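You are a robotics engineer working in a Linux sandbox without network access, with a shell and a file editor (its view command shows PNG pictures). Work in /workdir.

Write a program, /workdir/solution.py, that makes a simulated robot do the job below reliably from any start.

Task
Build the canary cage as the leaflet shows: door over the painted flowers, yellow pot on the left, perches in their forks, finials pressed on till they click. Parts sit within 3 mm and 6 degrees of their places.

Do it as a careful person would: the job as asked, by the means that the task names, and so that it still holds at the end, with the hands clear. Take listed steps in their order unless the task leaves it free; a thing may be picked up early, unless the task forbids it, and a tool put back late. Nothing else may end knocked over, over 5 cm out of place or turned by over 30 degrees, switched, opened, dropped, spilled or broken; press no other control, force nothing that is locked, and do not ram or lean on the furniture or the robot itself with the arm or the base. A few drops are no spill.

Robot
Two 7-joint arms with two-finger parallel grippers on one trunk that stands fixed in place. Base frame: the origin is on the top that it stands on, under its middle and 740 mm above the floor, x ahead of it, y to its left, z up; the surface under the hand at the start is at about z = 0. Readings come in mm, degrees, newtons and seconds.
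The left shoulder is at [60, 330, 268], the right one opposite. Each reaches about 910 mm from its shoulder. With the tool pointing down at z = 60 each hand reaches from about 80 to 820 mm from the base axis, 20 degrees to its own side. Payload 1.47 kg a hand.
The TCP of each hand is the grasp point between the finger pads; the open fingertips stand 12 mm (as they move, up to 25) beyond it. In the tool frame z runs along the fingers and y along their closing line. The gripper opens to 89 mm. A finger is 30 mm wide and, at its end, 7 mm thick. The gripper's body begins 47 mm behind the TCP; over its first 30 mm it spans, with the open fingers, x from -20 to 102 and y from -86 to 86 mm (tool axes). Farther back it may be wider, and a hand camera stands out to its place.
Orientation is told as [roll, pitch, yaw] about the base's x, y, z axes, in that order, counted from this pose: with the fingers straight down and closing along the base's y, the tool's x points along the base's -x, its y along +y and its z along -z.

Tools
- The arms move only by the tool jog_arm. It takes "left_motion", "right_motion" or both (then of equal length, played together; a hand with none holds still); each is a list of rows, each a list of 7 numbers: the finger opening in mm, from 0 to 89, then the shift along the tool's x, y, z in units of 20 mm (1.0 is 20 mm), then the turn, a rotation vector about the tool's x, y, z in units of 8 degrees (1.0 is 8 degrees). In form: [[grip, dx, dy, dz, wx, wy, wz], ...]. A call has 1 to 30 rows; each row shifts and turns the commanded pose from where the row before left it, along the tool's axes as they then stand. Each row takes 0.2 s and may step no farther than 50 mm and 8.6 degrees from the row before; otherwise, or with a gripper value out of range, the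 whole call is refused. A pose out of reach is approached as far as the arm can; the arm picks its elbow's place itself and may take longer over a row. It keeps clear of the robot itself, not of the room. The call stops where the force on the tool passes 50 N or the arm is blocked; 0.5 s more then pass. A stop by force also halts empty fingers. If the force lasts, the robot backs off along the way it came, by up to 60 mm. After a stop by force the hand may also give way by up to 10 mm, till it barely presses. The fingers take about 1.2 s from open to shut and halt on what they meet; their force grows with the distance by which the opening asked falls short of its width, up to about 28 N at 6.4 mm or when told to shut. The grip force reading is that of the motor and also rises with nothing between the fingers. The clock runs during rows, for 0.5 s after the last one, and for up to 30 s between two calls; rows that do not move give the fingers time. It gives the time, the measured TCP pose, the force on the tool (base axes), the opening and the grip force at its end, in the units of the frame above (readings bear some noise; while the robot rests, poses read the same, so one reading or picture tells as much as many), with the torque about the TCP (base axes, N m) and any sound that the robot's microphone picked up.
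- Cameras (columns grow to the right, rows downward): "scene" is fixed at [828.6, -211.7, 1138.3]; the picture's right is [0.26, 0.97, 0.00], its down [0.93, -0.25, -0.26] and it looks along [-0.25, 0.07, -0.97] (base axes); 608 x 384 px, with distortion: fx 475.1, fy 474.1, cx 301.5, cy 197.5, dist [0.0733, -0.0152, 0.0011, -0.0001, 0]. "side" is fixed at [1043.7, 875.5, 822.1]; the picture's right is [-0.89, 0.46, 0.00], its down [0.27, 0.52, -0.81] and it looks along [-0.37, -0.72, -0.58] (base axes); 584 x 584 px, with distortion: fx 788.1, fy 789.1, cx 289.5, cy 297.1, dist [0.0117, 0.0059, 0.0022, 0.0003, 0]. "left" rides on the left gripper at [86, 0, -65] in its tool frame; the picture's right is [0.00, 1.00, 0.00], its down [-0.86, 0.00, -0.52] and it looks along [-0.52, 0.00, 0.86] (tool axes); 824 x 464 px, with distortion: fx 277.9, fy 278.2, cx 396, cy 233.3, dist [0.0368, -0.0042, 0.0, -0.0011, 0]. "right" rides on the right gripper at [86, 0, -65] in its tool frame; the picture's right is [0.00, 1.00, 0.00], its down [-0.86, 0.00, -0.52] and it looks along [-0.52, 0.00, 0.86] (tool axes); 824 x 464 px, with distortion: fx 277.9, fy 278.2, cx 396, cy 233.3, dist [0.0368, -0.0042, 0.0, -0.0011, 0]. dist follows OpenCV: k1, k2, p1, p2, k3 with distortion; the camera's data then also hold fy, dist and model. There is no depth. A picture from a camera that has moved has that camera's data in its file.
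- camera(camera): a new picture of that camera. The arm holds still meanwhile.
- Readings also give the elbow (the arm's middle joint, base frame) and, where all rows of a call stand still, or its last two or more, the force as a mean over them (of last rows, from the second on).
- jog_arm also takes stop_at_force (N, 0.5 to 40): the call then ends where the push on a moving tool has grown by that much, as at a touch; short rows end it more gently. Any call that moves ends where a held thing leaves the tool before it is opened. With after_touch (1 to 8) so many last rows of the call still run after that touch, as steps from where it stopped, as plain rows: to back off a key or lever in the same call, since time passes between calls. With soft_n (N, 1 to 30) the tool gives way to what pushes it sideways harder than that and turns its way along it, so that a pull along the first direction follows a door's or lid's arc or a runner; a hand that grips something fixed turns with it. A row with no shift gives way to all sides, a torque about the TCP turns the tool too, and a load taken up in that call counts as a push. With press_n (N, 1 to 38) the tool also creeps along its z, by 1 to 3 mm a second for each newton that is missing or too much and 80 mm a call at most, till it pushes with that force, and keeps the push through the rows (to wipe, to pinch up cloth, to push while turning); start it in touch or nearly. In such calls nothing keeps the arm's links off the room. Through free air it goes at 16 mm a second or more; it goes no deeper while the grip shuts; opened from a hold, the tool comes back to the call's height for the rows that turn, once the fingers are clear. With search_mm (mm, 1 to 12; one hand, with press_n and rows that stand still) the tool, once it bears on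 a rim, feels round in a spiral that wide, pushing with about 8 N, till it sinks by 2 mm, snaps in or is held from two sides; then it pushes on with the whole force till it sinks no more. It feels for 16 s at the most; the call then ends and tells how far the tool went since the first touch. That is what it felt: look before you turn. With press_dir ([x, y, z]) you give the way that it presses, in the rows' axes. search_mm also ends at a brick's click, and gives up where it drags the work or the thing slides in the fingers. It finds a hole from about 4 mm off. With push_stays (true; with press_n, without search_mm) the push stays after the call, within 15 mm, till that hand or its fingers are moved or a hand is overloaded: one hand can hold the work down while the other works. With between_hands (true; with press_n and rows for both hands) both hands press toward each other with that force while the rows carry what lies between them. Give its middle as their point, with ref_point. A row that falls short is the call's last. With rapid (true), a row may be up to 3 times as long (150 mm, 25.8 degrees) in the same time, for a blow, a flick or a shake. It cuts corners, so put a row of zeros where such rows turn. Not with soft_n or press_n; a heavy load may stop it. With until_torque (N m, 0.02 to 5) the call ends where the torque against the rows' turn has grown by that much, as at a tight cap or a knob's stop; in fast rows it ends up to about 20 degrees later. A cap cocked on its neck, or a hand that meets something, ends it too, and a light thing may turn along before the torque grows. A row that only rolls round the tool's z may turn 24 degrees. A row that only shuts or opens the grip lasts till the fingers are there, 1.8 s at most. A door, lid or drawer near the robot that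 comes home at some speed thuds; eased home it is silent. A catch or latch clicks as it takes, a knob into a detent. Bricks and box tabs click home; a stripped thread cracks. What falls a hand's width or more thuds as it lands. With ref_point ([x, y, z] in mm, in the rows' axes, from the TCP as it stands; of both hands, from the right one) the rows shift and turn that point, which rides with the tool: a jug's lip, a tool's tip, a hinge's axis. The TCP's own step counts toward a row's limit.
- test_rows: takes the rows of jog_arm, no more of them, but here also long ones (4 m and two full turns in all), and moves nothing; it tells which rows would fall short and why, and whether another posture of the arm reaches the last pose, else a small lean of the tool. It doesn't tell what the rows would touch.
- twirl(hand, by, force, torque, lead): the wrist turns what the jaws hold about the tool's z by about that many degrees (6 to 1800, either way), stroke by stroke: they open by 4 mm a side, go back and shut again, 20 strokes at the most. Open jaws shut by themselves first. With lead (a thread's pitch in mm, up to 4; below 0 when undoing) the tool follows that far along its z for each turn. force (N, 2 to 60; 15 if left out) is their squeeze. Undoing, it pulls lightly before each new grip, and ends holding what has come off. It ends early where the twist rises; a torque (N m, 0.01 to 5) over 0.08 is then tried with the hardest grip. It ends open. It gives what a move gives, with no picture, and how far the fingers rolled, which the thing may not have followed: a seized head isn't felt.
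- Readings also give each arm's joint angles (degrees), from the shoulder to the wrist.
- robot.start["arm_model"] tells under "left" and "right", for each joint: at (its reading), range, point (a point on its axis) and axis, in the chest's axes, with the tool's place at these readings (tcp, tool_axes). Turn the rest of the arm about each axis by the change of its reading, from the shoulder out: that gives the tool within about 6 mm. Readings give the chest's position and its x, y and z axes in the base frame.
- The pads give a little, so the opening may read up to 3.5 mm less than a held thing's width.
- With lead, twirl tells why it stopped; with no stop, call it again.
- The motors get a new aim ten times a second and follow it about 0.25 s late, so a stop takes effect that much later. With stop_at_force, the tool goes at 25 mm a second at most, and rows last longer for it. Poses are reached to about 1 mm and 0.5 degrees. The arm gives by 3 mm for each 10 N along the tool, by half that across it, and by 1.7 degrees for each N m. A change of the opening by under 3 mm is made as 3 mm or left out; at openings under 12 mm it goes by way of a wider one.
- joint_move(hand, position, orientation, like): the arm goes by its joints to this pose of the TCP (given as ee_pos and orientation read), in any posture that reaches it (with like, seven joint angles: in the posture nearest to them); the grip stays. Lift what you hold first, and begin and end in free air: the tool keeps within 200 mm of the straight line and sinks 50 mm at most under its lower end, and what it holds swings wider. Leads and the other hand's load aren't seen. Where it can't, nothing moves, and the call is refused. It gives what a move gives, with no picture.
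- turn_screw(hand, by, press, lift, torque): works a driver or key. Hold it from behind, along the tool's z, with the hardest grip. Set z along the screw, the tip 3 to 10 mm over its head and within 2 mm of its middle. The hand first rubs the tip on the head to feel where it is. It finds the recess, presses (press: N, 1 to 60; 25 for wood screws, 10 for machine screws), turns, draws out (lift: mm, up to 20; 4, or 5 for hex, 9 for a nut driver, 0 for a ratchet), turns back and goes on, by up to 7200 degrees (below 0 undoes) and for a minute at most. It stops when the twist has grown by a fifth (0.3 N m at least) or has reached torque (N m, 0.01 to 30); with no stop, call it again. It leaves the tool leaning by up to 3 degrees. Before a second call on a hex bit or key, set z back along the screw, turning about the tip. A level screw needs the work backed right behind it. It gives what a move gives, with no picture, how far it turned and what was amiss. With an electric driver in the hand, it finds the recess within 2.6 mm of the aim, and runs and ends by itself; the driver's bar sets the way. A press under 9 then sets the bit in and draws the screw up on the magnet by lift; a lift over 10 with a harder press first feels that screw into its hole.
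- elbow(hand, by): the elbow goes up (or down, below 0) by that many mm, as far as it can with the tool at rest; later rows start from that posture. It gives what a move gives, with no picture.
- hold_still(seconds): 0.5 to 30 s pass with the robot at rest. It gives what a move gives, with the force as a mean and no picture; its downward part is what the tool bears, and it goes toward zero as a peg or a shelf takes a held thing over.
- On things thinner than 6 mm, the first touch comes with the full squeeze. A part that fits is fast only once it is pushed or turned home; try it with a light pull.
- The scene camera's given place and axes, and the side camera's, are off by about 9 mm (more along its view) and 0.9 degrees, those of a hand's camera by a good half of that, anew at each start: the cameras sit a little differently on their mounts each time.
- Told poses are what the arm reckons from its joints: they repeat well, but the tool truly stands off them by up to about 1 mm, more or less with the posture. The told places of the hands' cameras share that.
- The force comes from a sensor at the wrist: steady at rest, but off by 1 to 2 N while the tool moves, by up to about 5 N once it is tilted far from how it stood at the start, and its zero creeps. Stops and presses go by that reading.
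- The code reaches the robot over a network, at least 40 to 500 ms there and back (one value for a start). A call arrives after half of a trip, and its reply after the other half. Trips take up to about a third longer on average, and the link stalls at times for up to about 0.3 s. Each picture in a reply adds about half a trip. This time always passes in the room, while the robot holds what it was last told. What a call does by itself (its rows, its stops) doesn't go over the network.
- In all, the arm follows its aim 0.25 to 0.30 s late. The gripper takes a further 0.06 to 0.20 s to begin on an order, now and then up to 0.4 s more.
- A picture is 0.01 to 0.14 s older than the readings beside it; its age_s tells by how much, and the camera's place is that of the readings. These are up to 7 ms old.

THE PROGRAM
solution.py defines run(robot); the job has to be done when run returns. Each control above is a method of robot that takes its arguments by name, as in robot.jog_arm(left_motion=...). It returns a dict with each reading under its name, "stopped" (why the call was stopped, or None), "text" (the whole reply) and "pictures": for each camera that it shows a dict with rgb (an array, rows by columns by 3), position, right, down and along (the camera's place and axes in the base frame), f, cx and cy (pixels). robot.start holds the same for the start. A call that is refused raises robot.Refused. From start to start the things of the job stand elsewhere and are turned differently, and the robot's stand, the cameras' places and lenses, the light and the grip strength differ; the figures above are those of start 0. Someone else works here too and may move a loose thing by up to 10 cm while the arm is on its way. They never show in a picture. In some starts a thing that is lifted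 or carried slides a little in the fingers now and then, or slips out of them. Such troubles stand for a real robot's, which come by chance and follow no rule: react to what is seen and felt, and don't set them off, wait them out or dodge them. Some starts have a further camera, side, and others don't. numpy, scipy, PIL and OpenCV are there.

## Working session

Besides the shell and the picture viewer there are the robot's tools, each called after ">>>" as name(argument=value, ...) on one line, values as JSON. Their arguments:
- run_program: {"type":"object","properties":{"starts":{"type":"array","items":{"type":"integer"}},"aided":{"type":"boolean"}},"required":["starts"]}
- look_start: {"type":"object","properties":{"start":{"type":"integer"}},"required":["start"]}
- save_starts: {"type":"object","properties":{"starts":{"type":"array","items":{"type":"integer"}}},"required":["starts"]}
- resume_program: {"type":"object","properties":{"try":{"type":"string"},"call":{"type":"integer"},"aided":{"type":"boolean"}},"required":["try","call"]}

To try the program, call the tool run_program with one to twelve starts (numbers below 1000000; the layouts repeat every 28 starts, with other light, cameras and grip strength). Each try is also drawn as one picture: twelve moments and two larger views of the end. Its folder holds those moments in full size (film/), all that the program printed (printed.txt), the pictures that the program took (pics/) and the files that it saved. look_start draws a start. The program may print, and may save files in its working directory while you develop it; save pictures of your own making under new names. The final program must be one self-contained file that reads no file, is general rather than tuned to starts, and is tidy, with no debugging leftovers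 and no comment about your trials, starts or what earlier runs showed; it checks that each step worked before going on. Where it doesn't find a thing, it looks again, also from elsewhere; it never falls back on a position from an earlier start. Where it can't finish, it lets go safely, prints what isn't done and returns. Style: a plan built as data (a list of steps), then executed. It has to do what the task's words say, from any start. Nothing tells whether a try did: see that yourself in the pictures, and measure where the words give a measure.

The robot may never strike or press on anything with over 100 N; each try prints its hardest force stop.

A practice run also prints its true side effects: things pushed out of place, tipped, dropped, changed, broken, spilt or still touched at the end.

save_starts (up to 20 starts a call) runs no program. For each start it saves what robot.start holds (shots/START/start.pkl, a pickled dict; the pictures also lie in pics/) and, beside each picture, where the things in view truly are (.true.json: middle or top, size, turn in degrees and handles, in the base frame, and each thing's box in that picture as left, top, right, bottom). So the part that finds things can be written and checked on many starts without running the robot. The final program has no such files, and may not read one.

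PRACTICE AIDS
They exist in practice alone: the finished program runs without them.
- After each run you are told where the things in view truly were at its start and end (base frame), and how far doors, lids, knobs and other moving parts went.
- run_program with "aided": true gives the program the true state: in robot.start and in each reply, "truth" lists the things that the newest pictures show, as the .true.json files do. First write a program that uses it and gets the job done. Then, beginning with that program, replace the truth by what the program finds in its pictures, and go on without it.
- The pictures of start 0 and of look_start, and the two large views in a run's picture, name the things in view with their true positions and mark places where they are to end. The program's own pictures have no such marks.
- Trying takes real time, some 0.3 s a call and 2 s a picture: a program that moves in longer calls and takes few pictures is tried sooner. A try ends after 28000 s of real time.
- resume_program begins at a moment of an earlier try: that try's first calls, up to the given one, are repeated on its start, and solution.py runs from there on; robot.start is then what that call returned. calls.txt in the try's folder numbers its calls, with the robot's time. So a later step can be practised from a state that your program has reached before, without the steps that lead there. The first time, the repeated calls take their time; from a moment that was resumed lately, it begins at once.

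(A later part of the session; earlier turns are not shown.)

```bash
cd /workdir && ls && wc -l src/*.py && ls -d */ | head -50 && cat build.sh
```

```text
build.sh
dev
pics
runs
shots
solution.py
src
src_034
src_038
start0
v
   634 src/a_models.py
   471 src/b_vision.py
   281 src/c_arm.py
   292 src/d_plan.py
   296 src/e_look.py
   532 src/f_work.py
  2506 total
dev/
pics/
runs/
shots/
src/
src_034/
src_038/
start0/
v/
#!/bin/bash
# usage: build.sh final | build.sh dev [last step] | build.sh resume RUNDIR STEP [last step]
cd /workdir
cat src/*.py > solution.py
if [ "$1" = dev ]; then cat dev/z_log.py >> solution.py; echo "_RESUME=None;_LAST=${2:-None};_OVERLAYS=${OV:-1};_DROPS=${DROPS:-dict()};_SKIP=${SKIP:-()}" >> solution.py; fi
if [ "$1" = resume ]; then cat dev/z_log.py >> solution.py; python -c "
import pickle,sys
b=open('runs/$2/st/$3.pkl','rb').read();print('_RESUME=',b,';_LAST=${4:-None};_OVERLAYS=1;_DROPS=${DROPS:-dict()};_SKIP=${SKIP:-()}');print('resume at call',pickle.loads(b)['n'],file=sys.stderr)" >> solution.py; fi
python -c "exec(open('/workdir/solution.py').read().replace(\"open('log.txt', 'w')\",'None').replace(\"open('fits.pkl', 'wb')\",'None'))"
```

```bash
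cd /workdir && cat src/e_look.py
```

```text
# ------------------------------------------------------------------------------- finding things

SEEN = 0.42             # least support for a fit of something whose place is about known
ON_TABLE = (4, 4, 0.5, 0.2, 0.2, 2)     # how far the pose of a big, flat thing may be off
IN_RACK = (1.5, 1.5, 0.5, 1.8, 0.7, 1)  # and that of a part in its rack
FINIALS = [f'finial {i + 1}' for i in range(4)]


class Room:
    """What the robot knows of the things round it, and its ways of finding them."""

    def __init__(self, robot):
        self.link = Link(robot)
        self.arms = [Arm(self.link, side) for side in ('left', 'right')]
        models = {'leaflet': leaflet_model(), 'base': base_model(), 'board': board_model(),
                  'mat': mat_model(), 'roof': roof_model(), 'tray': tray_model(),
                  'yellow pot': pot_model('yellow'), 'blue pot': pot_model('blue'),
                  **{name: model for name, model, _ in RACKED}, **dict.fromkeys(FINIALS, FINIAL)}
        self.parts = {name: Part(name, model) for name, model in models.items()}
        self.base, self.board, self.mat = (self.parts[name] for name in ('base', 'board', 'mat'))
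        self.scene_correction = np.zeros(CAST.stop)
        self.waiting = None     # an arm that holds a part out while the other one moves

    @property
    def fence(self):
        """The wall, which stands beyond the mat as seen from the kit board."""
        outward = self.mat.middle - self.board.middle
        edge = flat(*self.mat.middle[:2], 0, np.degrees(np.arctan2(outward[Y], outward[X])))
        return [box(200, 2000, 0, 1000, x=390).moved(edge)]

    def screens(self, *but):
        """The solids that hide things, without those of some parts."""
        solids = [solid for part in self.parts.values() if part.known and part not in but
                  for solid in part.solids(opaque=True)]
        return solids + self.waiting.solids() if self.waiting else solids

    def obstacles(self, *but):
        """The solids that the arms must keep clear of."""
        loads = [arm.load for arm in self.arms if arm is not self.waiting]
        solids = [solid for part in self.parts.values()
                  if part.known and part not in (*but, *loads) for solid in part.solids()]
        solids += self.waiting.solids() if self.waiting else []
        if self.parts['roof'].holder is self.base:      # a hand under its eaves could not rise
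            solids.append(box(244, 174, 0, POST_TOP).moved(self.base.pose))
        return solids + self.fence if self.mat.known else solids

    def nearest_arm(self, point):
        return min(self.arms, key=lambda arm: norm(point - arm.shoulder))

    def park(self, *arms):
        for arm in arms:
            if arm is not self.waiting and norm(as_six(inv(arm.parking) @ arm.pose)) > 10:
                arm.travel(arm.parking, self.obstacles())

    def move(self, arm, tool):
        """Brings one hand to a pose, with the other out of the way."""
        self.park(*[other for other in self.arms if other is not arm])
        arm.travel(tool, self.obstacles())

    @contextmanager
    def held_out(self, arm):
        """Lets an arm wait with its part while the other, which is given, moves; then parks that one."""
        self.waiting = arm
        try:
            yield next(other for other in self.arms if other is not arm)
        finally:
            self.park(*self.arms)
            self.waiting = None

    def tour(self, arm, points, distances, count, but=(), apart=35.0, gap=25.0, normal=None):
        """Looks at some points from several sides; yields each view while the hand is there."""
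        tools, rays, cost = viewpoints(
            arm, points, distances, self.obstacles(), self.screens(*but), gap, normal)
        novelty = np.full(len(tools), apart)
        for _ in range(count + 4):
            if count == 0 or not np.isfinite(cost).any():
                return
            best = np.argmin(cost - novelty / 7)
            try:
                self.move(arm, tools[best])
            except NoWay:
                cost[norm(tools[:, :3, 3] - tools[best, :3, 3]) < 50] = np.inf
                continue
            spin = angle_between(tools[:, :3, X], tools[best, :3, X]) * (apart > 45)
            novelty = np.minimum(novelty, angle_between(rays, rays[best]) + spin / 2)
            count -= 1
            yield arm.look()

    def scene(self):
        self.park(*self.arms)
        return View(self.link.picture('scene'), self.scene_correction)

    def raise_arms(self):
        """Takes the hands straight up and aside, so that the scene camera sees the table."""
        for arm in self.arms:
            pose = arm.pose
            pose[Z, 3] = max(pose[Z, 3], arm.parking[Z, 3])
            arm.follow(between(arm.aim, pose, 30, 5)[1:])
            arm.swing(arm.joints(arm.parking)[0])

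    def spot(self, part, views):
        """The pose at which a big thing is best seen from afar."""
        found = detect(views, part.model, [], count=4)
        if not found or found[0][0] < 0.3:
            raise Trouble(f'the {part.name} is not to be seen')
        return found[0][1]

    def find_big_things(self):
        """Finds the roof, the base, the kit board, the mat and the leaflet from afar."""
        views = [self.scene()]
        for part in (self.parts['roof'], self.base, self.board):
            part.pose = fit(views, part.model, self.spot(part, views), self.screens(part), ON_TABLE).pose
        for name, _, local in RACKED:
            self.parts[name].put(self.board.pose @ local, self.board)
        self.scene_correction[CAST] += colour_cast(views, self.base.middle, self.screens())
        views = [self.scene()]
        self.find_leaflet(views)
        self.find_mat(views)

    def find_leaflet(self, views):
        """Finds the leaflet, whose colours alone don't tell which way it faces."""
        leaflet = self.parts['leaflet']
        fits = [fit(views, leaflet.model, pose, self.screens(leaflet), (25, 25, 1, 0.3, 0.3, 7))
                for _, pose in detect(views, leaflet.model, [], count=3)]
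        if not fits:
            raise Trouble('the leaflet is not to be seen')
        leaflet.pose = max(fits, key=lambda found: found.support + likeness(views, leaflet.model, found.pose)).pose

    def find_mat(self, views):
        """Finds the mat, most of which may be covered: by the roof at one end, or anyhow."""
        mat, roof = self.mat, self.parts['roof']
        poses = [roof.pose @ flat(0, y, 0, 90) for y in (-75, 75) if roof.holder is None]
        poses += [pose for _, pose in detect(views, mat.model, [], (mat if mat.known else roof).middle, 200)]
        mat.pose = self.measure(mat, views, (6, 6, 0.5, 0.2, 0.2, 3), poses + [mat.local] * mat.known).pose

    def calibrate_cameras(self):
        """Calibrates each hand's camera on the base, and shifts the scene camera to agree."""
        from_afar = self.base.pose
        for arm in self.arms:
            for _ in range(3):
                sockets = apply(self.base.pose, corners(210, 140, BASE_TOP + 1))
                views = list(self.tour(arm, sockets, (260, 320, 380), 5, [self.base], 90.0, 40.0))
                if len(views) < 3:
                    raise Trouble(f'the {arm.side} hand gets no view of the base')
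                correction, pose, misfit = calibrate(views, self.base)
                if misfit < 0.3:
                    break
                self.find_big_things()
            else:
                raise Trouble(f'the {arm.side} camera could not be calibrated')
            arm.correction[GEOMETRY], self.base.pose = correction, pose
            arm.correction[CAST] += colour_cast(views, self.base.middle, self.screens())
        error = (self.base.pose - from_afar)[:3, 3]
        for name in ('leaflet', 'roof', 'board', 'mat'):
            self.parts[name].pose = shift(*error) @ self.parts[name].pose
        self.scene_correction[:3] += self.scene().told[:3, :3].T @ error

    def find_front(self):
        """Turns the base's frame so that the painted flowers are on its -y side."""
        options = []
        for arm, twin in itertools.product(self.arms, self.base.pose @ HALF_TURN):
            points = apply(twin, grid((-75, -28, 0, 28, 75), [-91], (13, 23)))
            tools, rays, cost = viewpoints(arm, points, (220, 280, 340), self.obstacles(), self.screens(), 25)
            cost = cost + 40 * np.maximum(0.45 - rays @ twin[:3, Y], 0)
            options += [(cost[i], arm, tools[i], twin) for i in np.argsort(cost)[:4]]
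        for _, arm, tool, twin in sorted(options, key=lambda option: option[0]):
            try:
                self.move(arm, tool)
            except NoWay:
                continue
            view = arm.look()
            twin = fit([view], self.base.model, twin, self.screens(self.base), ON_TABLE).pose
            contrast = flower_contrast(view, twin, self.screens(self.base))
            if contrast is not None and not 0.3 < contrast < 0.7:
                self.base.pose = twin if contrast > 0.5 else twin @ turn(Z, 180)
                return
        raise Trouble('the painted flowers are not to be seen')

    def measure(self, top, views, spread, poses):
        """The best fit of a thing together with the tall ones that ride on it, from some poses."""
        riders = [part for part in self.parts.values() if part.holder is top
                  and (top is not self.base or part.model is POST or part.name == 'roof')]
        fits = [fit(views, top.model, levelled(pose), self.screens(top, *riders), spread,
                    riders=[(part.model, part.local) for part in riders]) for pose in poses]
        return best_of(views, top.model, fits)

    def find_again(self, top):
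        """Finds the base or the kit board, which may have been shifted with all that is on it."""
        view, roof, poses = self.scene(), self.parts['roof'], [top.pose]
        sign, grounds = (roof, (POST_TOP,)) if roof.holder is top else (top, ())
        for _, pose in detect([view], sign.model, [], top.middle, 150, 2, grounds)[:3]:
            poses.append(nearest_twin(top.model, pose, top.pose))
        top.pose = self.measure(top, [view], ON_TABLE, poses).pose
        arm = min(self.arms, key=lambda arm: (arm.load is not None, norm(top.middle - arm.shoulder)))
        views = list(self.tour(arm, top.middle + grid((-60, 60), (-60, 60), [0]), (330, 400), 2, [top]))
        found = self.measure(top, views, ON_TABLE, [top.pose])
        if found.support < SEEN:
            raise Lost(f'the {top.name} is not to be found')
        top.pose = found.pose

    def survey(self, top, names):
        """Measures the kit board or the mat from close by, and finds what lies loose on it."""
        arm, views = self.nearest_arm(top.middle), []
        for _ in range(2):
            middle = top.middle
            outward = unit((middle - arm.shoulder) * (1, 1, 0))
            points = middle + 100 * outward + grid((-60, 60), (-60, 60), [10])
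            views = list(self.tour(arm, points, (300, 360), 2))
            if top is self.mat:
                self.find_mat(views)
            top.pose = self.measure(top, views, ON_TABLE, [top.pose]).pose
            if norm(top.middle - middle) < 40:
                break
        parts = [self.parts[name] for name in names]
        for part in parts:
            if not (part.known and self.recognise(part, views, part.middle, 40, [part.pose])):
                part.lose()
                self.recognise(part, views, top.middle, 260)
        for part in parts:
            if not part.known:
                self.locate(part)

    def alike(self, part):
        """The other known things that have a part's colour."""
        return [other for other in self.parts.values()
                if other.known and other is not part and part.model.colours[0] in other.model.colours]

    def masked(self, part, views):
        """Views in which a part stands out from the known things of its colour."""
        solids = [solid for other in self.alike(part) 
                  for solid in other.solids(opaque=True)[other.model.plinth:]]
        return [view.without(solids) for view in views]

    def recognise(self, part, views, near, radius, guesses=()):
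        """Looks for a part in some pictures, and notes its pose if it is there."""
        model = part.model
        by_cage = distance_to(self.base.solids(), near * (1, 1, 0)) < radius
        grounds = (TRAY_FLOOR, BASE_TOP) if by_cage else ()
        last = part.pose if part.known else part.trace
        for score, found in views and recognise(self.masked(part, views), model, self.screens(part),
                                                near, radius, grounds, guesses, last):
            middle = apply(found.pose, model.middle[None])[0]
            if score > model.sure and all(norm(middle - other.middle) > 14 for other in self.alike(part)):
                part.put(found.pose)
                return True
        return False

    def inspect(self, part, near, radius, guesses=()):
        """Looks for a part near a place, from several sides."""
        model = part.model
        reach = max(1.1 * model.size, np.clip(2.6 * radius, 170, 360)) * np.array([1, 1.3, 1.6])
        count = (2 if radius < 100 else 3) + (model.colours == ('wood',)) * (1 if radius < 100 else 2)
        points = near + grid((-8, 8), (-8, 8), [5])
        views = list(self.tour(self.nearest_arm(near), points, reach, count, [part]))
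        if model is FINIAL:
            found = self.measure(self.mat, views, (1.5, 1.5, 0.3, 0.1, 0.1, 0.4), [self.mat.pose])
            self.mat.pose = found.pose if found.support > SEEN else self.mat.pose
        self.check_racks(part, views)
        return self.recognise(part, views, near, radius, guesses)

    def check_racks(self, fallen, views):
        """Measures the racked parts, which a fallen one may have pushed aslant."""
        for part in self.alike(fallen):
            if part.holder is self.board:
                found = max((fit(views, part.model, pose, self.screens(part), IN_RACK, pose)
                             for pose in part.pose @ turn(X, np.array([0, -3.5, 3.5]))),
                            key=lambda found: found.support)
                part.pose = found.pose if found.support > SEEN - 0.05 and found.count > 60 else part.pose

    def haunts(self, part):
        """Places at which to look for a lost part, each with a radius; the likeliest come first."""
        if part.known:
            yield part.middle, max(15, part.model.size / 4)
        if part.trace is not None:
            yield np.r_[apply(part.trace, part.model.middle[None])[0, :2], BASE_TOP], 140
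        tried = []
        for score, pose in detect(self.masked(part, [self.scene()]), part.model, self.screens(), count=3):
            place = apply(pose, part.model.middle[None])[0]
            if score > 0.25 and len(tried) < 3 and all(norm(place - other) > 30 for other in tried):
                tried.append(place)
                yield place, 45
        along = self.mat.middle - self.board.middle
        for share, out in grid((0, 1, 0.5, -0.2, 1.2), (110, -60, -230)):
            yield self.board.middle + share * along + out * unit(np.cross((0, 0, 1), along)), 200

    def locate(self, part, guesses=()):
        """Finds a part: where it last was, then round there, then anywhere on the table."""
        for place, radius in self.haunts(part):
            if self.inspect(part, place, radius, [*guesses, part.pose] if part.known else guesses):
                close = norm(part.middle - place) < 15 and radius <= max(15, part.model.size / 4)
                if close or self.inspect(part, part.middle, 15, [part.pose]):
                    return
            part.lose()
        raise Lost(f'the {part.name} is not to be found')
```

```bash
cd /workdir && cat src/f_work.py
```

```text
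# ------------------------------------------------------------------------------------ building

GRAZE = 3.0             # N, at which a part is taken to have met a rim
BUMP = 4.5              # N, at which a part is taken to have run into something
TOUCH = 6.0             # N, at which other guarded moves end
SLIDES = (1, 1, 1, 1, 1, 1), (2, 1, 6, 1, 5, 1), (8, 1, 10, 2, 25, 2)      # multiples of a part's play
PRESSES = 24.0, 38.0, 38.0, 38.0        # N, tried in turn on a finial
# Places at which an opening is felt for, round the one at which it was seen.
FEELERS = 1.4 * np.array([(0, 0), (0, 1), (0, -1), (1, 0), (-1, 0), (1, 1), (1, -1), (-1, 1),
                          (-1, -1), (0, 2), (0, -2), (2, 0), (-2, 0)])
ACROSS = 0.95 * np.array([0, 1, -1, 2, -2, 3, -3, 4, -4])       # likewise across a groove


class Builder(Room):
    """Takes the parts and fits them into the cage."""

    def measure_cage(self, views):
        """Measures the base again; tells whether it may still be where it was."""
        found = self.measure(self.base, views, (3, 3, 0.7, 0.2, 0.2, 1), [self.base.pose])
        if found.count > 40 and found.support > SEEN:
            self.base.pose = found.pose
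        return found.count <= 40 or found.support > SEEN

    def measure_load(self, arm, view):
        """Measures how the part sits in the fingers: as they took it, unless it has clearly slid."""
        part, before = arm.load, arm.pose @ arm.gripped
        model, slides, least = (part.model.sheet, SLIDES[:1], 6) if part.model.sheet else (part.model, SLIDES, 20)
        best, *others = [
            fit([view], model, before, self.screens(part), np.multiply(part.model.play, slide), arm.pads)
            for slide in slides]
        slid = False
        for found in others:
            needed = max(best.support + 0.05 + 3 / (best.count + 1), SEEN + 0.03)
            if found.support > needed and found.count > 0.8 * best.count:
                best, slid = found, True
        if best.support > SEEN - part.model.faint - 0.08 and best.count > least:
            part.pose = nearest_twin(part.model, best.pose, before)
            arm.gripped = part.local if slid else arm.gripped

    def look_across(self, arm, watcher, by_cage):
        """Lets the free hand look at the face of a held panel, which tells how far that has slid.

        With `by_cage`, the cage in the same picture makes up for how the two arms disagree.
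        """
        part, model, pads, views = arm.load, arm.load.model, arm.pads, []
        part.pose = arm.pose @ arm.gripped
        x, z, pivot = grid(range(-72, 73, 4), range(-20, 29, 4), range(-90, 91, 3)).T
        holds = pads @ shift(x, 0, z) @ turn(Y, pivot) @ inv(pads) @ part.pose
        points = apply(part.pose, model.marks[0][2])
        for view in self.tour(watcher, points, (270, 330, 400), 3, [part], 20, 35, part.pose[:3, Y]):
            views, seen = self.masked(part, [view]), np.eye(4)
            if by_cage:
                cage = self.measure(self.base, [view], (2, 2, 1.5, 0.3, 0.3, 0.5), [self.base.pose])
                if cage.support > SEEN and cage.count > 150:
                    seen = cage.pose @ inv(self.base.pose)
            starts = (part.pose, 2), (part.pose, 7), (holds[likeness(views, model, holds).argmax()], 4)
            found = best_of(views, model, [
                fit([view], model, seen @ pose, self.screens(part), (d, 1, d, 0.6, d, 0.6), seen @ pads)
                for pose, d in starts])
            if found.support > SEEN + 0.03 and found.count > 60:
                slide = as_six(inv(seen @ pads) @ found.pose @ inv(part.pose) @ pads)
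                part.pose = pads @ nudge(slide * (1, 0, 1, 0, 1, 0)) @ inv(pads) @ part.pose
                arm.gripped = part.local
                return
        if views:
            raise Trouble(f'it is not to be seen how the {part.name} sits in the fingers')

    def look_again(self, arm, part, hold, least=SEEN):
        """Measures a part that the open hand is near; gives the tool's pose for gripping it."""
        sway = 200 / part.model.size
        if part.holder is self.board:
            spread, frame = IN_RACK, part.pose
        else:
            spread, frame = (3, 3, 3, sway, sway, sway) if self.waiting else (3, 3, 0.7, 0.5, 0.5, sway), None
        found = fit([arm.look()], part.model, part.pose, self.screens(part), spread, frame)
        if found.support < least - part.model.faint:
            raise Trouble(f'the {part.name} is not where it was')
        part.pose = nearest_twin(part.model, found.pose, part.pose)
        return part.pose @ hold

    def seize(self, part, leg):
        """Grips a part, looking at it again from close by and with the fingers round it."""
        arm, grasp = leg.arm, leg.grasp
        hold = inv(part.pose) @ leg.source @ grasp.tool
        arm.grip(min(grasp.opening, arm.opening))
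        self.move(arm, part.pose @ hold @ shift(z=-BACK_OFF))
        arm.grip(grasp.opening)
        tool = self.look_again(arm, part, hold)
        arm.glide(tool @ shift(z=-BACK_OFF))
        try:
            if not grasp.steady:
                arm.glide(tool @ shift(z=-22), 5, TOUCH)
                tool = self.look_again(arm, part, hold)
                arm.glide(tool @ shift(z=-22))
            if arm.glide(tool @ shift(z=-9), 5, TOUCH) or arm.glide(tool, 2, TOUCH):
                if norm((tool - arm.pose)[:3, 3]) > 3:
                    raise Trouble(f'the fingers met something on the way to the {part.name}')
                arm.glide(arm.pose @ shift(z=-2))
            off = inv(arm.pose) @ self.look_again(arm, part, hold, SEEN - 0.06)
            if norm(off[:3, 3]) > 5:
                raise Trouble(f'the {part.name} has moved')
            arm.grip(grasp.width - 8)
            if abs(arm.width - grasp.width) > min(3, grasp.width / 2):
                raise Trouble(f'the fingers did not get hold of the {part.name}')
        except Trouble:
            arm.grip(grasp.opening)
            arm.glide(tool @ shift(z=-BACK_OFF))
            raise
        leg.source = arm.pose @ shift(off[X, 3], 0, off[Z, 3]) @ inv(grasp.tool)
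        part.put(leg.source, arm)
        arm.load, arm.held, arm.gripped = part, arm.width, part.local

    def take(self, part, leg):
        """Grips a part and lifts it; a panel that leans on something is first tipped clear of that."""
        self.seize(part, leg)
        normal = part.pose[:3, Y] * np.sign(part.pose[Z, Y])
        if part.model.sheet and 0.12 < normal[Z] < 0.9:
            skin = apply(part.pose, part.model.skin)
            foot, axis = shift(*skin[skin[:, Z].argmin()]), unit(np.cross((0, 0, 1), normal))
            with suppress(NoWay):
                leg.arm.carry(shift(z=3) @ foot @ nudge(np.r_[0, 0, 0, 6 * axis]) @ inv(foot) @ part.pose, 3, TOUCH)
        leg.arm.glide(shift(z=part.model.lift) @ leg.arm.aim, 8)

    def hand_over(self, part, leg):
        """Holds a part out in mid air, where the other hand takes it with a better grasp."""
        giver = leg.arm
        self.move(giver, leg.goal @ inv(part.local))
        with self.held_out(giver) as taker:
            for _ in range(3):
                if part.model.sheet:
                    self.look_across(giver, taker, False)
                else:
                    self.measure_load(giver, giver.look())
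                leg.relay.source = part.pose
                with suppress(Trouble):
                    self.seize(part, leg.relay)
                if taker.load is part or not giver.holding:
                    break
            if taker.load is not part:
                raise Trouble(f'the {taker.side} hand could not take the {part.name} over')
            self.waiting, giver.load, leg.relay.source = taker, None, None
            giver.grip(leg.grasp.opening)
            giver.glide(giver.aim @ shift(z=-BACK_OFF), 8)

    def let_go(self, arm, opening):
        """Opens the fingers and draws them back."""
        arm.load.put(arm.load.pose)
        arm.load = None
        arm.grip(opening)
        with suppress(NoWay):
            arm.glide(arm.aim @ shift(z=-BACK_OFF), 12)

    def aim(self, arm, seat, goal):
        """Brings the part over its seat, by pictures that show both; False if that went amiss."""
        part = arm.load

        def over():
            return shift(z=seat.hover) @ nearest_twin(part.model, seat.pose, goal)

        def seen():
            view = arm.look()
            self.measure_load(arm, view)
            return not seat.final or self.measure_cage([view])

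        asides = shift(*np.dot(seat.asides, unit((goal @ inv(part.local))[:3, :2].T * (1, 1, 0))).T)
        strains = arm.strain_at(asides @ over() @ inv(part.local)) + np.arange(len(asides)) / 2
        aside = asides[strains.argmin()] if np.isfinite(strains).any() else np.eye(4)
        self.move(arm, arm.above(aside @ over() @ inv(part.local), SAG))
        if part.model.sheet:
            if not seen():
                return False
            with self.held_out(arm) as watcher:
                self.look_across(arm, watcher, seat.final)
        for _ in range(3):
            if arm.carry(aside @ over(), 5, BUMP):
                arm.rise(arm.pose[Z, 3] + 20)
                seen()
                return False
            if not seen():
                return False
            if displacement(part.model, aside @ over(), part.pose) < 4:
                break
        return not arm.carry(over(), 5, BUMP)

    def enter(self, arm, seat, goal):
        """Feels for the opening of a seat; gives the goal that the part went toward, or None."""
        for offset in FEELERS @ levelled(goal)[:3, :2].T:
            home = shift(*offset) @ goal
            if arm.carry(shift(z=seat.depth + 4) @ home, 5, TOUCH):
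                break
            arm.carry(shift(z=max(seat.depth - 10, seat.short - 2)) @ home, 1.2, GRAZE)
            if height_over(arm.load, goal) < seat.entered:
                return home
        return None

    def thread(self, arm, seat, goal):
        """Starts a panel in its grooves; gives the goal that it then goes toward, or None.

        It goes in aslant, one corner after the other.  Each corner first feels across its post well
        toward the bottom of the groove, so that it can't slip down outside of that; the post that
        already holds the first one has play enough to give way.  Then the panel sways on its way
        down, so that an end which rides on the lip of a groove drops into that.
        """
        length = 2 * arm.load.model.solids[0].half[X]

        def held(frame, along, first, second):
            """The panel's pose for an offset along it and the y and z of its corners."""
            (y, z), (yaw, pitch) = np.add(first, second) / 2, np.degrees(np.subtract(first, second) / length)
            slant = shift(along, y, seat.depth + z) @ turn(Z, yaw) @ turn(Y, -pitch)
            return frame @ slant @ inv(frame) @ goal

        def goes_in(above, below):
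            if arm.carry(above, 4, TOUCH):
                return False
            free = arm.read('contact_force')[Z]
            return not arm.carry(below, 1.0, GRAZE) and arm.read('contact_force')[Z] < free + GRAZE / 2

        frame = min(goal @ HALF_TURN, key=lambda frame: arm.strain_at(
            held(frame, 0, (0, 4), (0, 16)) @ inv(arm.load.local)))
        for start, y in grid((-0.6, -2.2, -3.8), ACROSS):
            if goes_in(held(frame, start, (y, 4), (y, 16)), held(frame, start, (y, -6), (y, 6))):
                break
        else:
            return None
        for ahead, side in grid((1.5, 3.1), ACROSS) + (start, y):
            if goes_in(held(frame, ahead, (y, -6), (side, 4)), held(frame, ahead, (y, -6), (side, -6))):
                home = held(frame, (start + ahead) / 2, (y, -seat.depth), (side, -seat.depth))
                arm.carry(shift(z=seat.depth - 8) @ home)
                sway = 2.5 * np.sin(np.linspace(0, 2 * np.pi, 15))[:, None] * frame[:3, Y]
                way = shift(*sway[:, :2].T, seat.depth - np.linspace(12, 68, 15)) @ home
                return None if arm.follow(way @ inv(arm.load.local), stop_at_force=TOUCH) else home
        return None

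    def lower(self, arm, seat):
        """Lowers the part onto its seat; tells whether it went in."""
        part = arm.load
        home = goal = nearest_twin(part.model, seat.pose, part.pose)
        self.link.clicked = False
        if seat.depth:
            home = (self.thread if seat.grooved else self.enter)(arm, seat, goal)
            if home is None:
                return False
        if height_over(part, goal) > seat.short + 9:
            arm.carry(shift(z=seat.short + 6) @ home, 4, TOUCH if seat.grooved else 2 * TOUCH)
        if height_over(part, goal) > seat.short + 1:
            arm.carry(shift(z=seat.short - 2) @ home, 1.5, TOUCH)
        if seat.depth and not seat.grooved:
            self.measure_load(arm, arm.look())
        return not seat.depth or height_over(part, goal) < min(seat.short + 5, seat.entered)

    def press(self, seat):
        """Presses a finial home with the shut fingertips, till it clicks."""
        finial = min(self.fitted('finial'), key=lambda part: norm((part.pose - seat.pose)[:3, 3]))
        forces = list(PRESSES)
        for arm, tool in plan_pushes(self.arms, seat.pose, self.obstacles(finial))[:8]:
            arm.grip(0)
            try:
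                self.move(arm, shift(z=20) @ tool)
            except NoWay:
                continue
            arm.glide(shift(z=-5) @ tool, 2, TOUCH)
            # Under load the arm gives outward as well as upward, so it has to push a little inward.
            way = unit(0.3 * unit((arm.shoulder - tool[:3, 3]) * (1, 1, 0)) - (0, 0, 1))
            arm.follow([arm.aim] * 12, press_n=forces.pop(0), press_dir=(way @ tool[:3, :3]).tolist())
            arm.glide(shift(*-45 * way) @ arm.aim, 8)
            if self.link.clicked:
                return
            if not forces:
                break
        raise Trouble('a finial does not click')

    def put(self, part, leg):
        """Carries the part to its seat, fits it there and lets go."""
        arm, seat = leg.arm, leg.seat
        for _ in range(4):
            if not self.aim(arm, seat, nearest_twin(part.model, seat.pose, leg.goal)):
                self.find_again(self.base)
                continue
            above = arm.aim
            if self.lower(arm, seat):
                part.pose = nearest_twin(part.model, seat.pose, part.pose)
                return self.let_go(arm, leg.grasp.opening)
            arm.glide(above, 8)
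        raise Trouble(f'the {part.name} does not go in')

    def sits_right(self, part, seat, views):
        """Whether the pictures show a part at its place in the cage; if so, it rides on the base."""
        if not self.measure_cage(views):
            self.find_again(self.base)
            return False
        goal = nearest_twin(part.model, seat.pose, part.pose)
        found = fit(views, part.model, goal, self.screens(part), (2, 2, 1.5, 2, 2, 2))
        middles = apply(np.array([goal, found.pose]), part.model.middle[None])[:, 0]
        right = (found.support > SEEN - part.model.faint and norm(middles[0] - middles[1]) < 2.5
                 and norm(as_six(inv(goal) @ nearest_twin(part.model, found.pose, goal))[3:]) < 4)
        part.put(goal if right else part.pose, self.base if right else None)
        return right

    def verify(self, part, seat):
        """Looks at a part's place from two sides."""
        middle = apply(seat.pose, part.model.middle[None])
        reach = max(170, 1.1 * part.model.size) * np.array([1, 1.3, 1.6])
        views = list(self.tour(self.nearest_arm(middle[0]), middle, reach, 2, [part]))
        return bool(views) and self.sits_right(part, seat, views)

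    def set_down(self, arm):
        """Lowers what a hand holds onto a bare place, and lets go."""
        part = arm.load
        with suppress(Slipped):
            for spot in apply(self.board.pose, np.array(REST_SPOTS)):
                with suppress(NoWay):
                    self.move(arm, shift(*(spot - part.middle)[:2], 2 * BASE_TOP - part.bottom) @ arm.pose)
                    break
            arm.glide(shift(z=-part.bottom) @ arm.aim, 4, GRAZE)
        self.let_go(arm, arm.held + 14)

    def recover(self, part, leg):
        """Gets the hand free after a mishap: a part that it still holds goes back where it was."""
        arm = leg.arm
        if arm.load is not None and arm.holding and leg.source is not None:
            back = Seat(self.board, inv(self.board.pose) @ leg.source,
                        part.model.lift - 16, part.model.lift + 5, final=False)
            with suppress(Trouble):
                self.put(part, Leg(arm, leg.grasp, part.pose, back, leg.source, 0.0))
        if arm.load is not None:
            if arm.holding:
                self.set_down(arm)
            else:
                self.let_go(arm, leg.grasp.opening)
            part.lose()
            arm.rise(300)

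    def stand_down(self):
        """Sets down whatever a hand holds, and takes the hands away."""
        for arm in self.arms:
            with suppress(Trouble):
                if arm.load is not None:
                    self.set_down(arm)
            with suppress(Trouble):
                self.park(arm)

    def fitted(self, kind):
        return [part for name, part in self.parts.items()
                if name.startswith(kind) and part.holder is self.base]

    def spare(self, kind):
        return [part for name, part in self.parts.items()
                if name.startswith(kind) and part.holder is not self.base]

    def effort(self, part, seat, solids=None):
        solids = self.obstacles(part) if solids is None else solids
        leg = part.known and plan_leg(self.arms, part, seat, self.board, solids)
        return leg.cost if leg else np.inf

    def choose(self, kind, seat):
        """Of the parts of a kind that are still to be fitted, the one that is easiest to bring."""
        spare = self.spare(kind)
        if len(spare) == 1:
            return spare[0]
        return min(spare, key=lambda part: (self.effort(part, seat), part.known))

    def way_for_base(self, panels):
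        """The short slide of the base, if any, after which the panels are easiest to fit."""
        base, start = self.base, self.base.pose
        tall = self.fence + self.parts['leaflet'].solids()

        def effort(way):
            base.pose = shift(*way) @ start
            efforts = [min(self.effort(part, seat, tall) for part in self.spare(kind)) for kind, seat in panels]
            base.pose = start
            return max(efforts) + norm(way) / 50

        if effort(np.zeros(3)) < 2 * LEG_COST:
            return np.zeros(3)
        inward = unit((self.nearest_arm(base.middle).shoulder - base.middle) * (1, 1, 0))
        ways = [length * turn(Z, angle)[:3, :3] @ inward for length, angle in grid((25, 42), (0, -30, 30))]
        others, skin = self.obstacles(base), apply(start, base.model.skin)
        return min([np.zeros(3)] + [way for way in ways if distance_to(others, skin + way).min() > 8], key=effort)

    def roll_out(self, part):
        """Rolls a part that the fingers can't get round away from what it lies against."""
        arm, tool, way = plan_roll(self.arms, part, self.obstacles(part))
        arm.grip(ROLL_OPENING)
        self.move(arm, shift(z=30) @ tool)
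        tool = self.look_again(arm, part, inv(part.pose) @ tool)
        arm.glide(shift(z=8) @ tool, 5, TOUCH)
        arm.glide(shift(z=-5) @ tool, 1.5, GRAZE)
        path = between(arm.aim, shift(*way) @ arm.aim, 3, 5)
        arm.follow([arm.aim] * 3 + list(path), press_n=TOUCH, press_dir=(-tool[Z, :3]).tolist())
        arm.glide(shift(z=30) @ arm.aim, 5)
        part.pose = shift(*way) @ part.pose

    def draw_base_near(self, panels):
        """Slides the base a little toward the robot if the hands can't reach over its far side."""
        base, arm, way = self.base, self.nearest_arm(self.base.middle), self.way_for_base(panels)
        goal, grasps = shift(*way) @ base.pose, base.model.grasps
        for _ in range(3):
            way = (goal - base.pose)[:3, 3] * (1, 1, 0)
            if norm(way) < 8:
                return
            costs = stances(arm, base.model, base.pose, grasps, 0, self.obstacles(base))[:, 0]
            costs -= [3 * unit(way) @ unit(base.pose[:3, :3] @ grasp.tool[:3, 3]) for grasp in grasps]
            grasp = grasps[costs.argmin()]
            with suppress(Trouble):
                self.take(base, Leg(arm, grasp, base.pose, None, goal, 0.0))
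                arm.glide(shift(*way) @ arm.aim, 3, 4 * TOUCH)
            if arm.load is base:
                self.let_go(arm, grasp.opening)
            self.find_again(base)

    def secure(self, names):
        """Sets aside what lies on the brink of the mat, from where a jog could send it off the table."""
        for part in (self.parts[name] for name in names):
            inside = -distance_to([box(*MAT_SIZE, -99, 99).moved(self.mat.pose)], part.middle)
            if inside < 7 and part.bottom > MAT_TOP - 4:
                self.locate(part)
                solids = self.obstacles(part)
                stops = [stop for spot in REST_SPOTS for stop in rest_seats(part.model, self.board, spot, solids)]
                leg = stops and plan_leg(self.arms, part, stops[0], self.board, solids)
                if leg:
                    try:
                        self.take(part, leg)
                        self.put(part, leg)
                    except Trouble:
                        self.recover(part, leg)
                    self.locate(part)

    def fit_part(self, kind, seat):
        """Brings one part to its seat, setting it down on the way where it needs another grasp."""
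        part, guesses, trouble = self.choose(kind, seat), [], None
        for _ in range(10):
            leg = None
            try:
                if part.holder is not self.board or guesses:
                    self.locate(part, [*guesses, seat.pose])
                    if displacement(part.model, seat.pose, part.pose) < 6 and self.verify(part, seat):
                        return
                guesses = [part.pose]
                leg = plan_leg(self.arms, part, seat, self.board, self.obstacles(part))
                if leg is None:
                    other = self.choose(kind, seat)
                    if np.isfinite(self.effort(other, seat)):
                        part, guesses = other, []
                    elif part.holder is None:
                        self.roll_out(part)
                    else:
                        raise Trouble(f'no grasp brings the {part.name} to its place')
                    continue
                self.take(part, leg)
                while leg.relay:
                    self.hand_over(part, leg)
                    leg = leg.relay
                self.put(part, leg)
                if leg.seat.final and (self.sits_right(part, seat, [leg.arm.look()])
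                                       or self.verify(part, seat)):
                    return
            except Lost:
                raise
            except Trouble as error:
                trouble = error
                if leg is not None:
                    self.recover(part, leg)
                if leg is not None and part.holder is self.board:
                    self.find_again(self.board)
        raise trouble or Trouble(f'the {kind} does not sit right')


def height_over(part, goal):
    """How far the part is above its goal, where that is most."""
    points = part.model.spheres[:, :3]
    return (apply(nearest_twin(part.model, part.pose, goal), points) - apply(goal, points))[:, Z].max()


def displacement(model, pose, other):
    """How far the farthest point of a part is moved from one pose to the other."""
    points = model.spheres[:, :3]
    return norm(apply(pose, points) - apply(nearest_twin(model, other, pose), points)).max()


# ------------------------------------------------------------------------------------- the job

def make_plan(builder):
    """The job as a list of steps: what each brings about, its action and the action's arguments."""
    def seat(*details):
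        return Seat(builder.base, *details)

    def fit_step(kind, place):
        return f'{kind} fitted', builder.fit_part, (kind, place)

    def finial_steps(socket):
        place = seat(shift(*socket, ROOF_TOP + 1.5), 10.5, 25, 5)
        return [('finial put on', builder.fit_part, ('finial', place)),
                ('finial pressed home', builder.press, (place,))]

    panels = [(kind, seat(flat(x, y, BASE_TOP, yaw), 141, 168, 0, ((-30, 0), (0, 25), (0, -25)), True))
              for kind, x, y, yaw in (('back panel', 0, 70, 180), ('end panel', -105, 0, 90),
                                      ('end panel', 105, 0, 90), ('door panel', 0, -70, 0))]
    return [
        ('arms out of the view', builder.raise_arms, ()),
        ('base and kit found', builder.find_big_things, ()),
        ('cameras calibrated', builder.calibrate_cameras, ()),
        ('front of the base found', builder.find_front, ()),
        ('kit board surveyed', builder.survey, (builder.board, ['yellow pot', 'blue pot'])),
        ('mat surveyed', builder.survey, (builder.mat, ['roof', 'tray', *FINIALS])),
        ('loose finials made safe', builder.secure, (FINIALS,)),
        ('base within reach', builder.draw_base_near, (panels,)),
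        fit_step('tray', seat(shift(z=24), 10, 25, 6.5)),
        fit_step('yellow pot', seat(shift(-55, 0, TRAY_FLOOR), 9, 24)),
        fit_step('blue pot', seat(shift(55, 0, TRAY_FLOOR), 9, 24)),
        *[fit_step('post', seat(flat(*SOCKETS[i], 10, 90 * i), 24, 38)) for i in range(4)],
        *[fit_step(*panel) for panel in panels],
        *[fit_step('perch', seat(flat(x, 0, 109, 90) @ turn(Y, -90), 8, 88)) for x in (-44, 44)],
        fit_step('roof', seat(shift(z=POST_TOP), 19, 34, 0, ((0, 70), (0, -70)))),
        ('finials found', builder.survey, (builder.mat, FINIALS)),
        *[step for socket in SOCKETS for step in finial_steps(socket)],
        ('hands clear', builder.park, builder.arms),
    ]


def run(robot):
    builder = Builder(robot)
    plan = make_plan(builder)
    for index, (_, action, arguments) in enumerate(plan):
        try:
            action(*arguments)
        except Trouble as trouble:
            builder.stand_down()
            print(f'Stopped: {trouble}.  Not done:', ', '.join(step[0] for step in plan[index:]))
            return
    print('The cage is built.')
```

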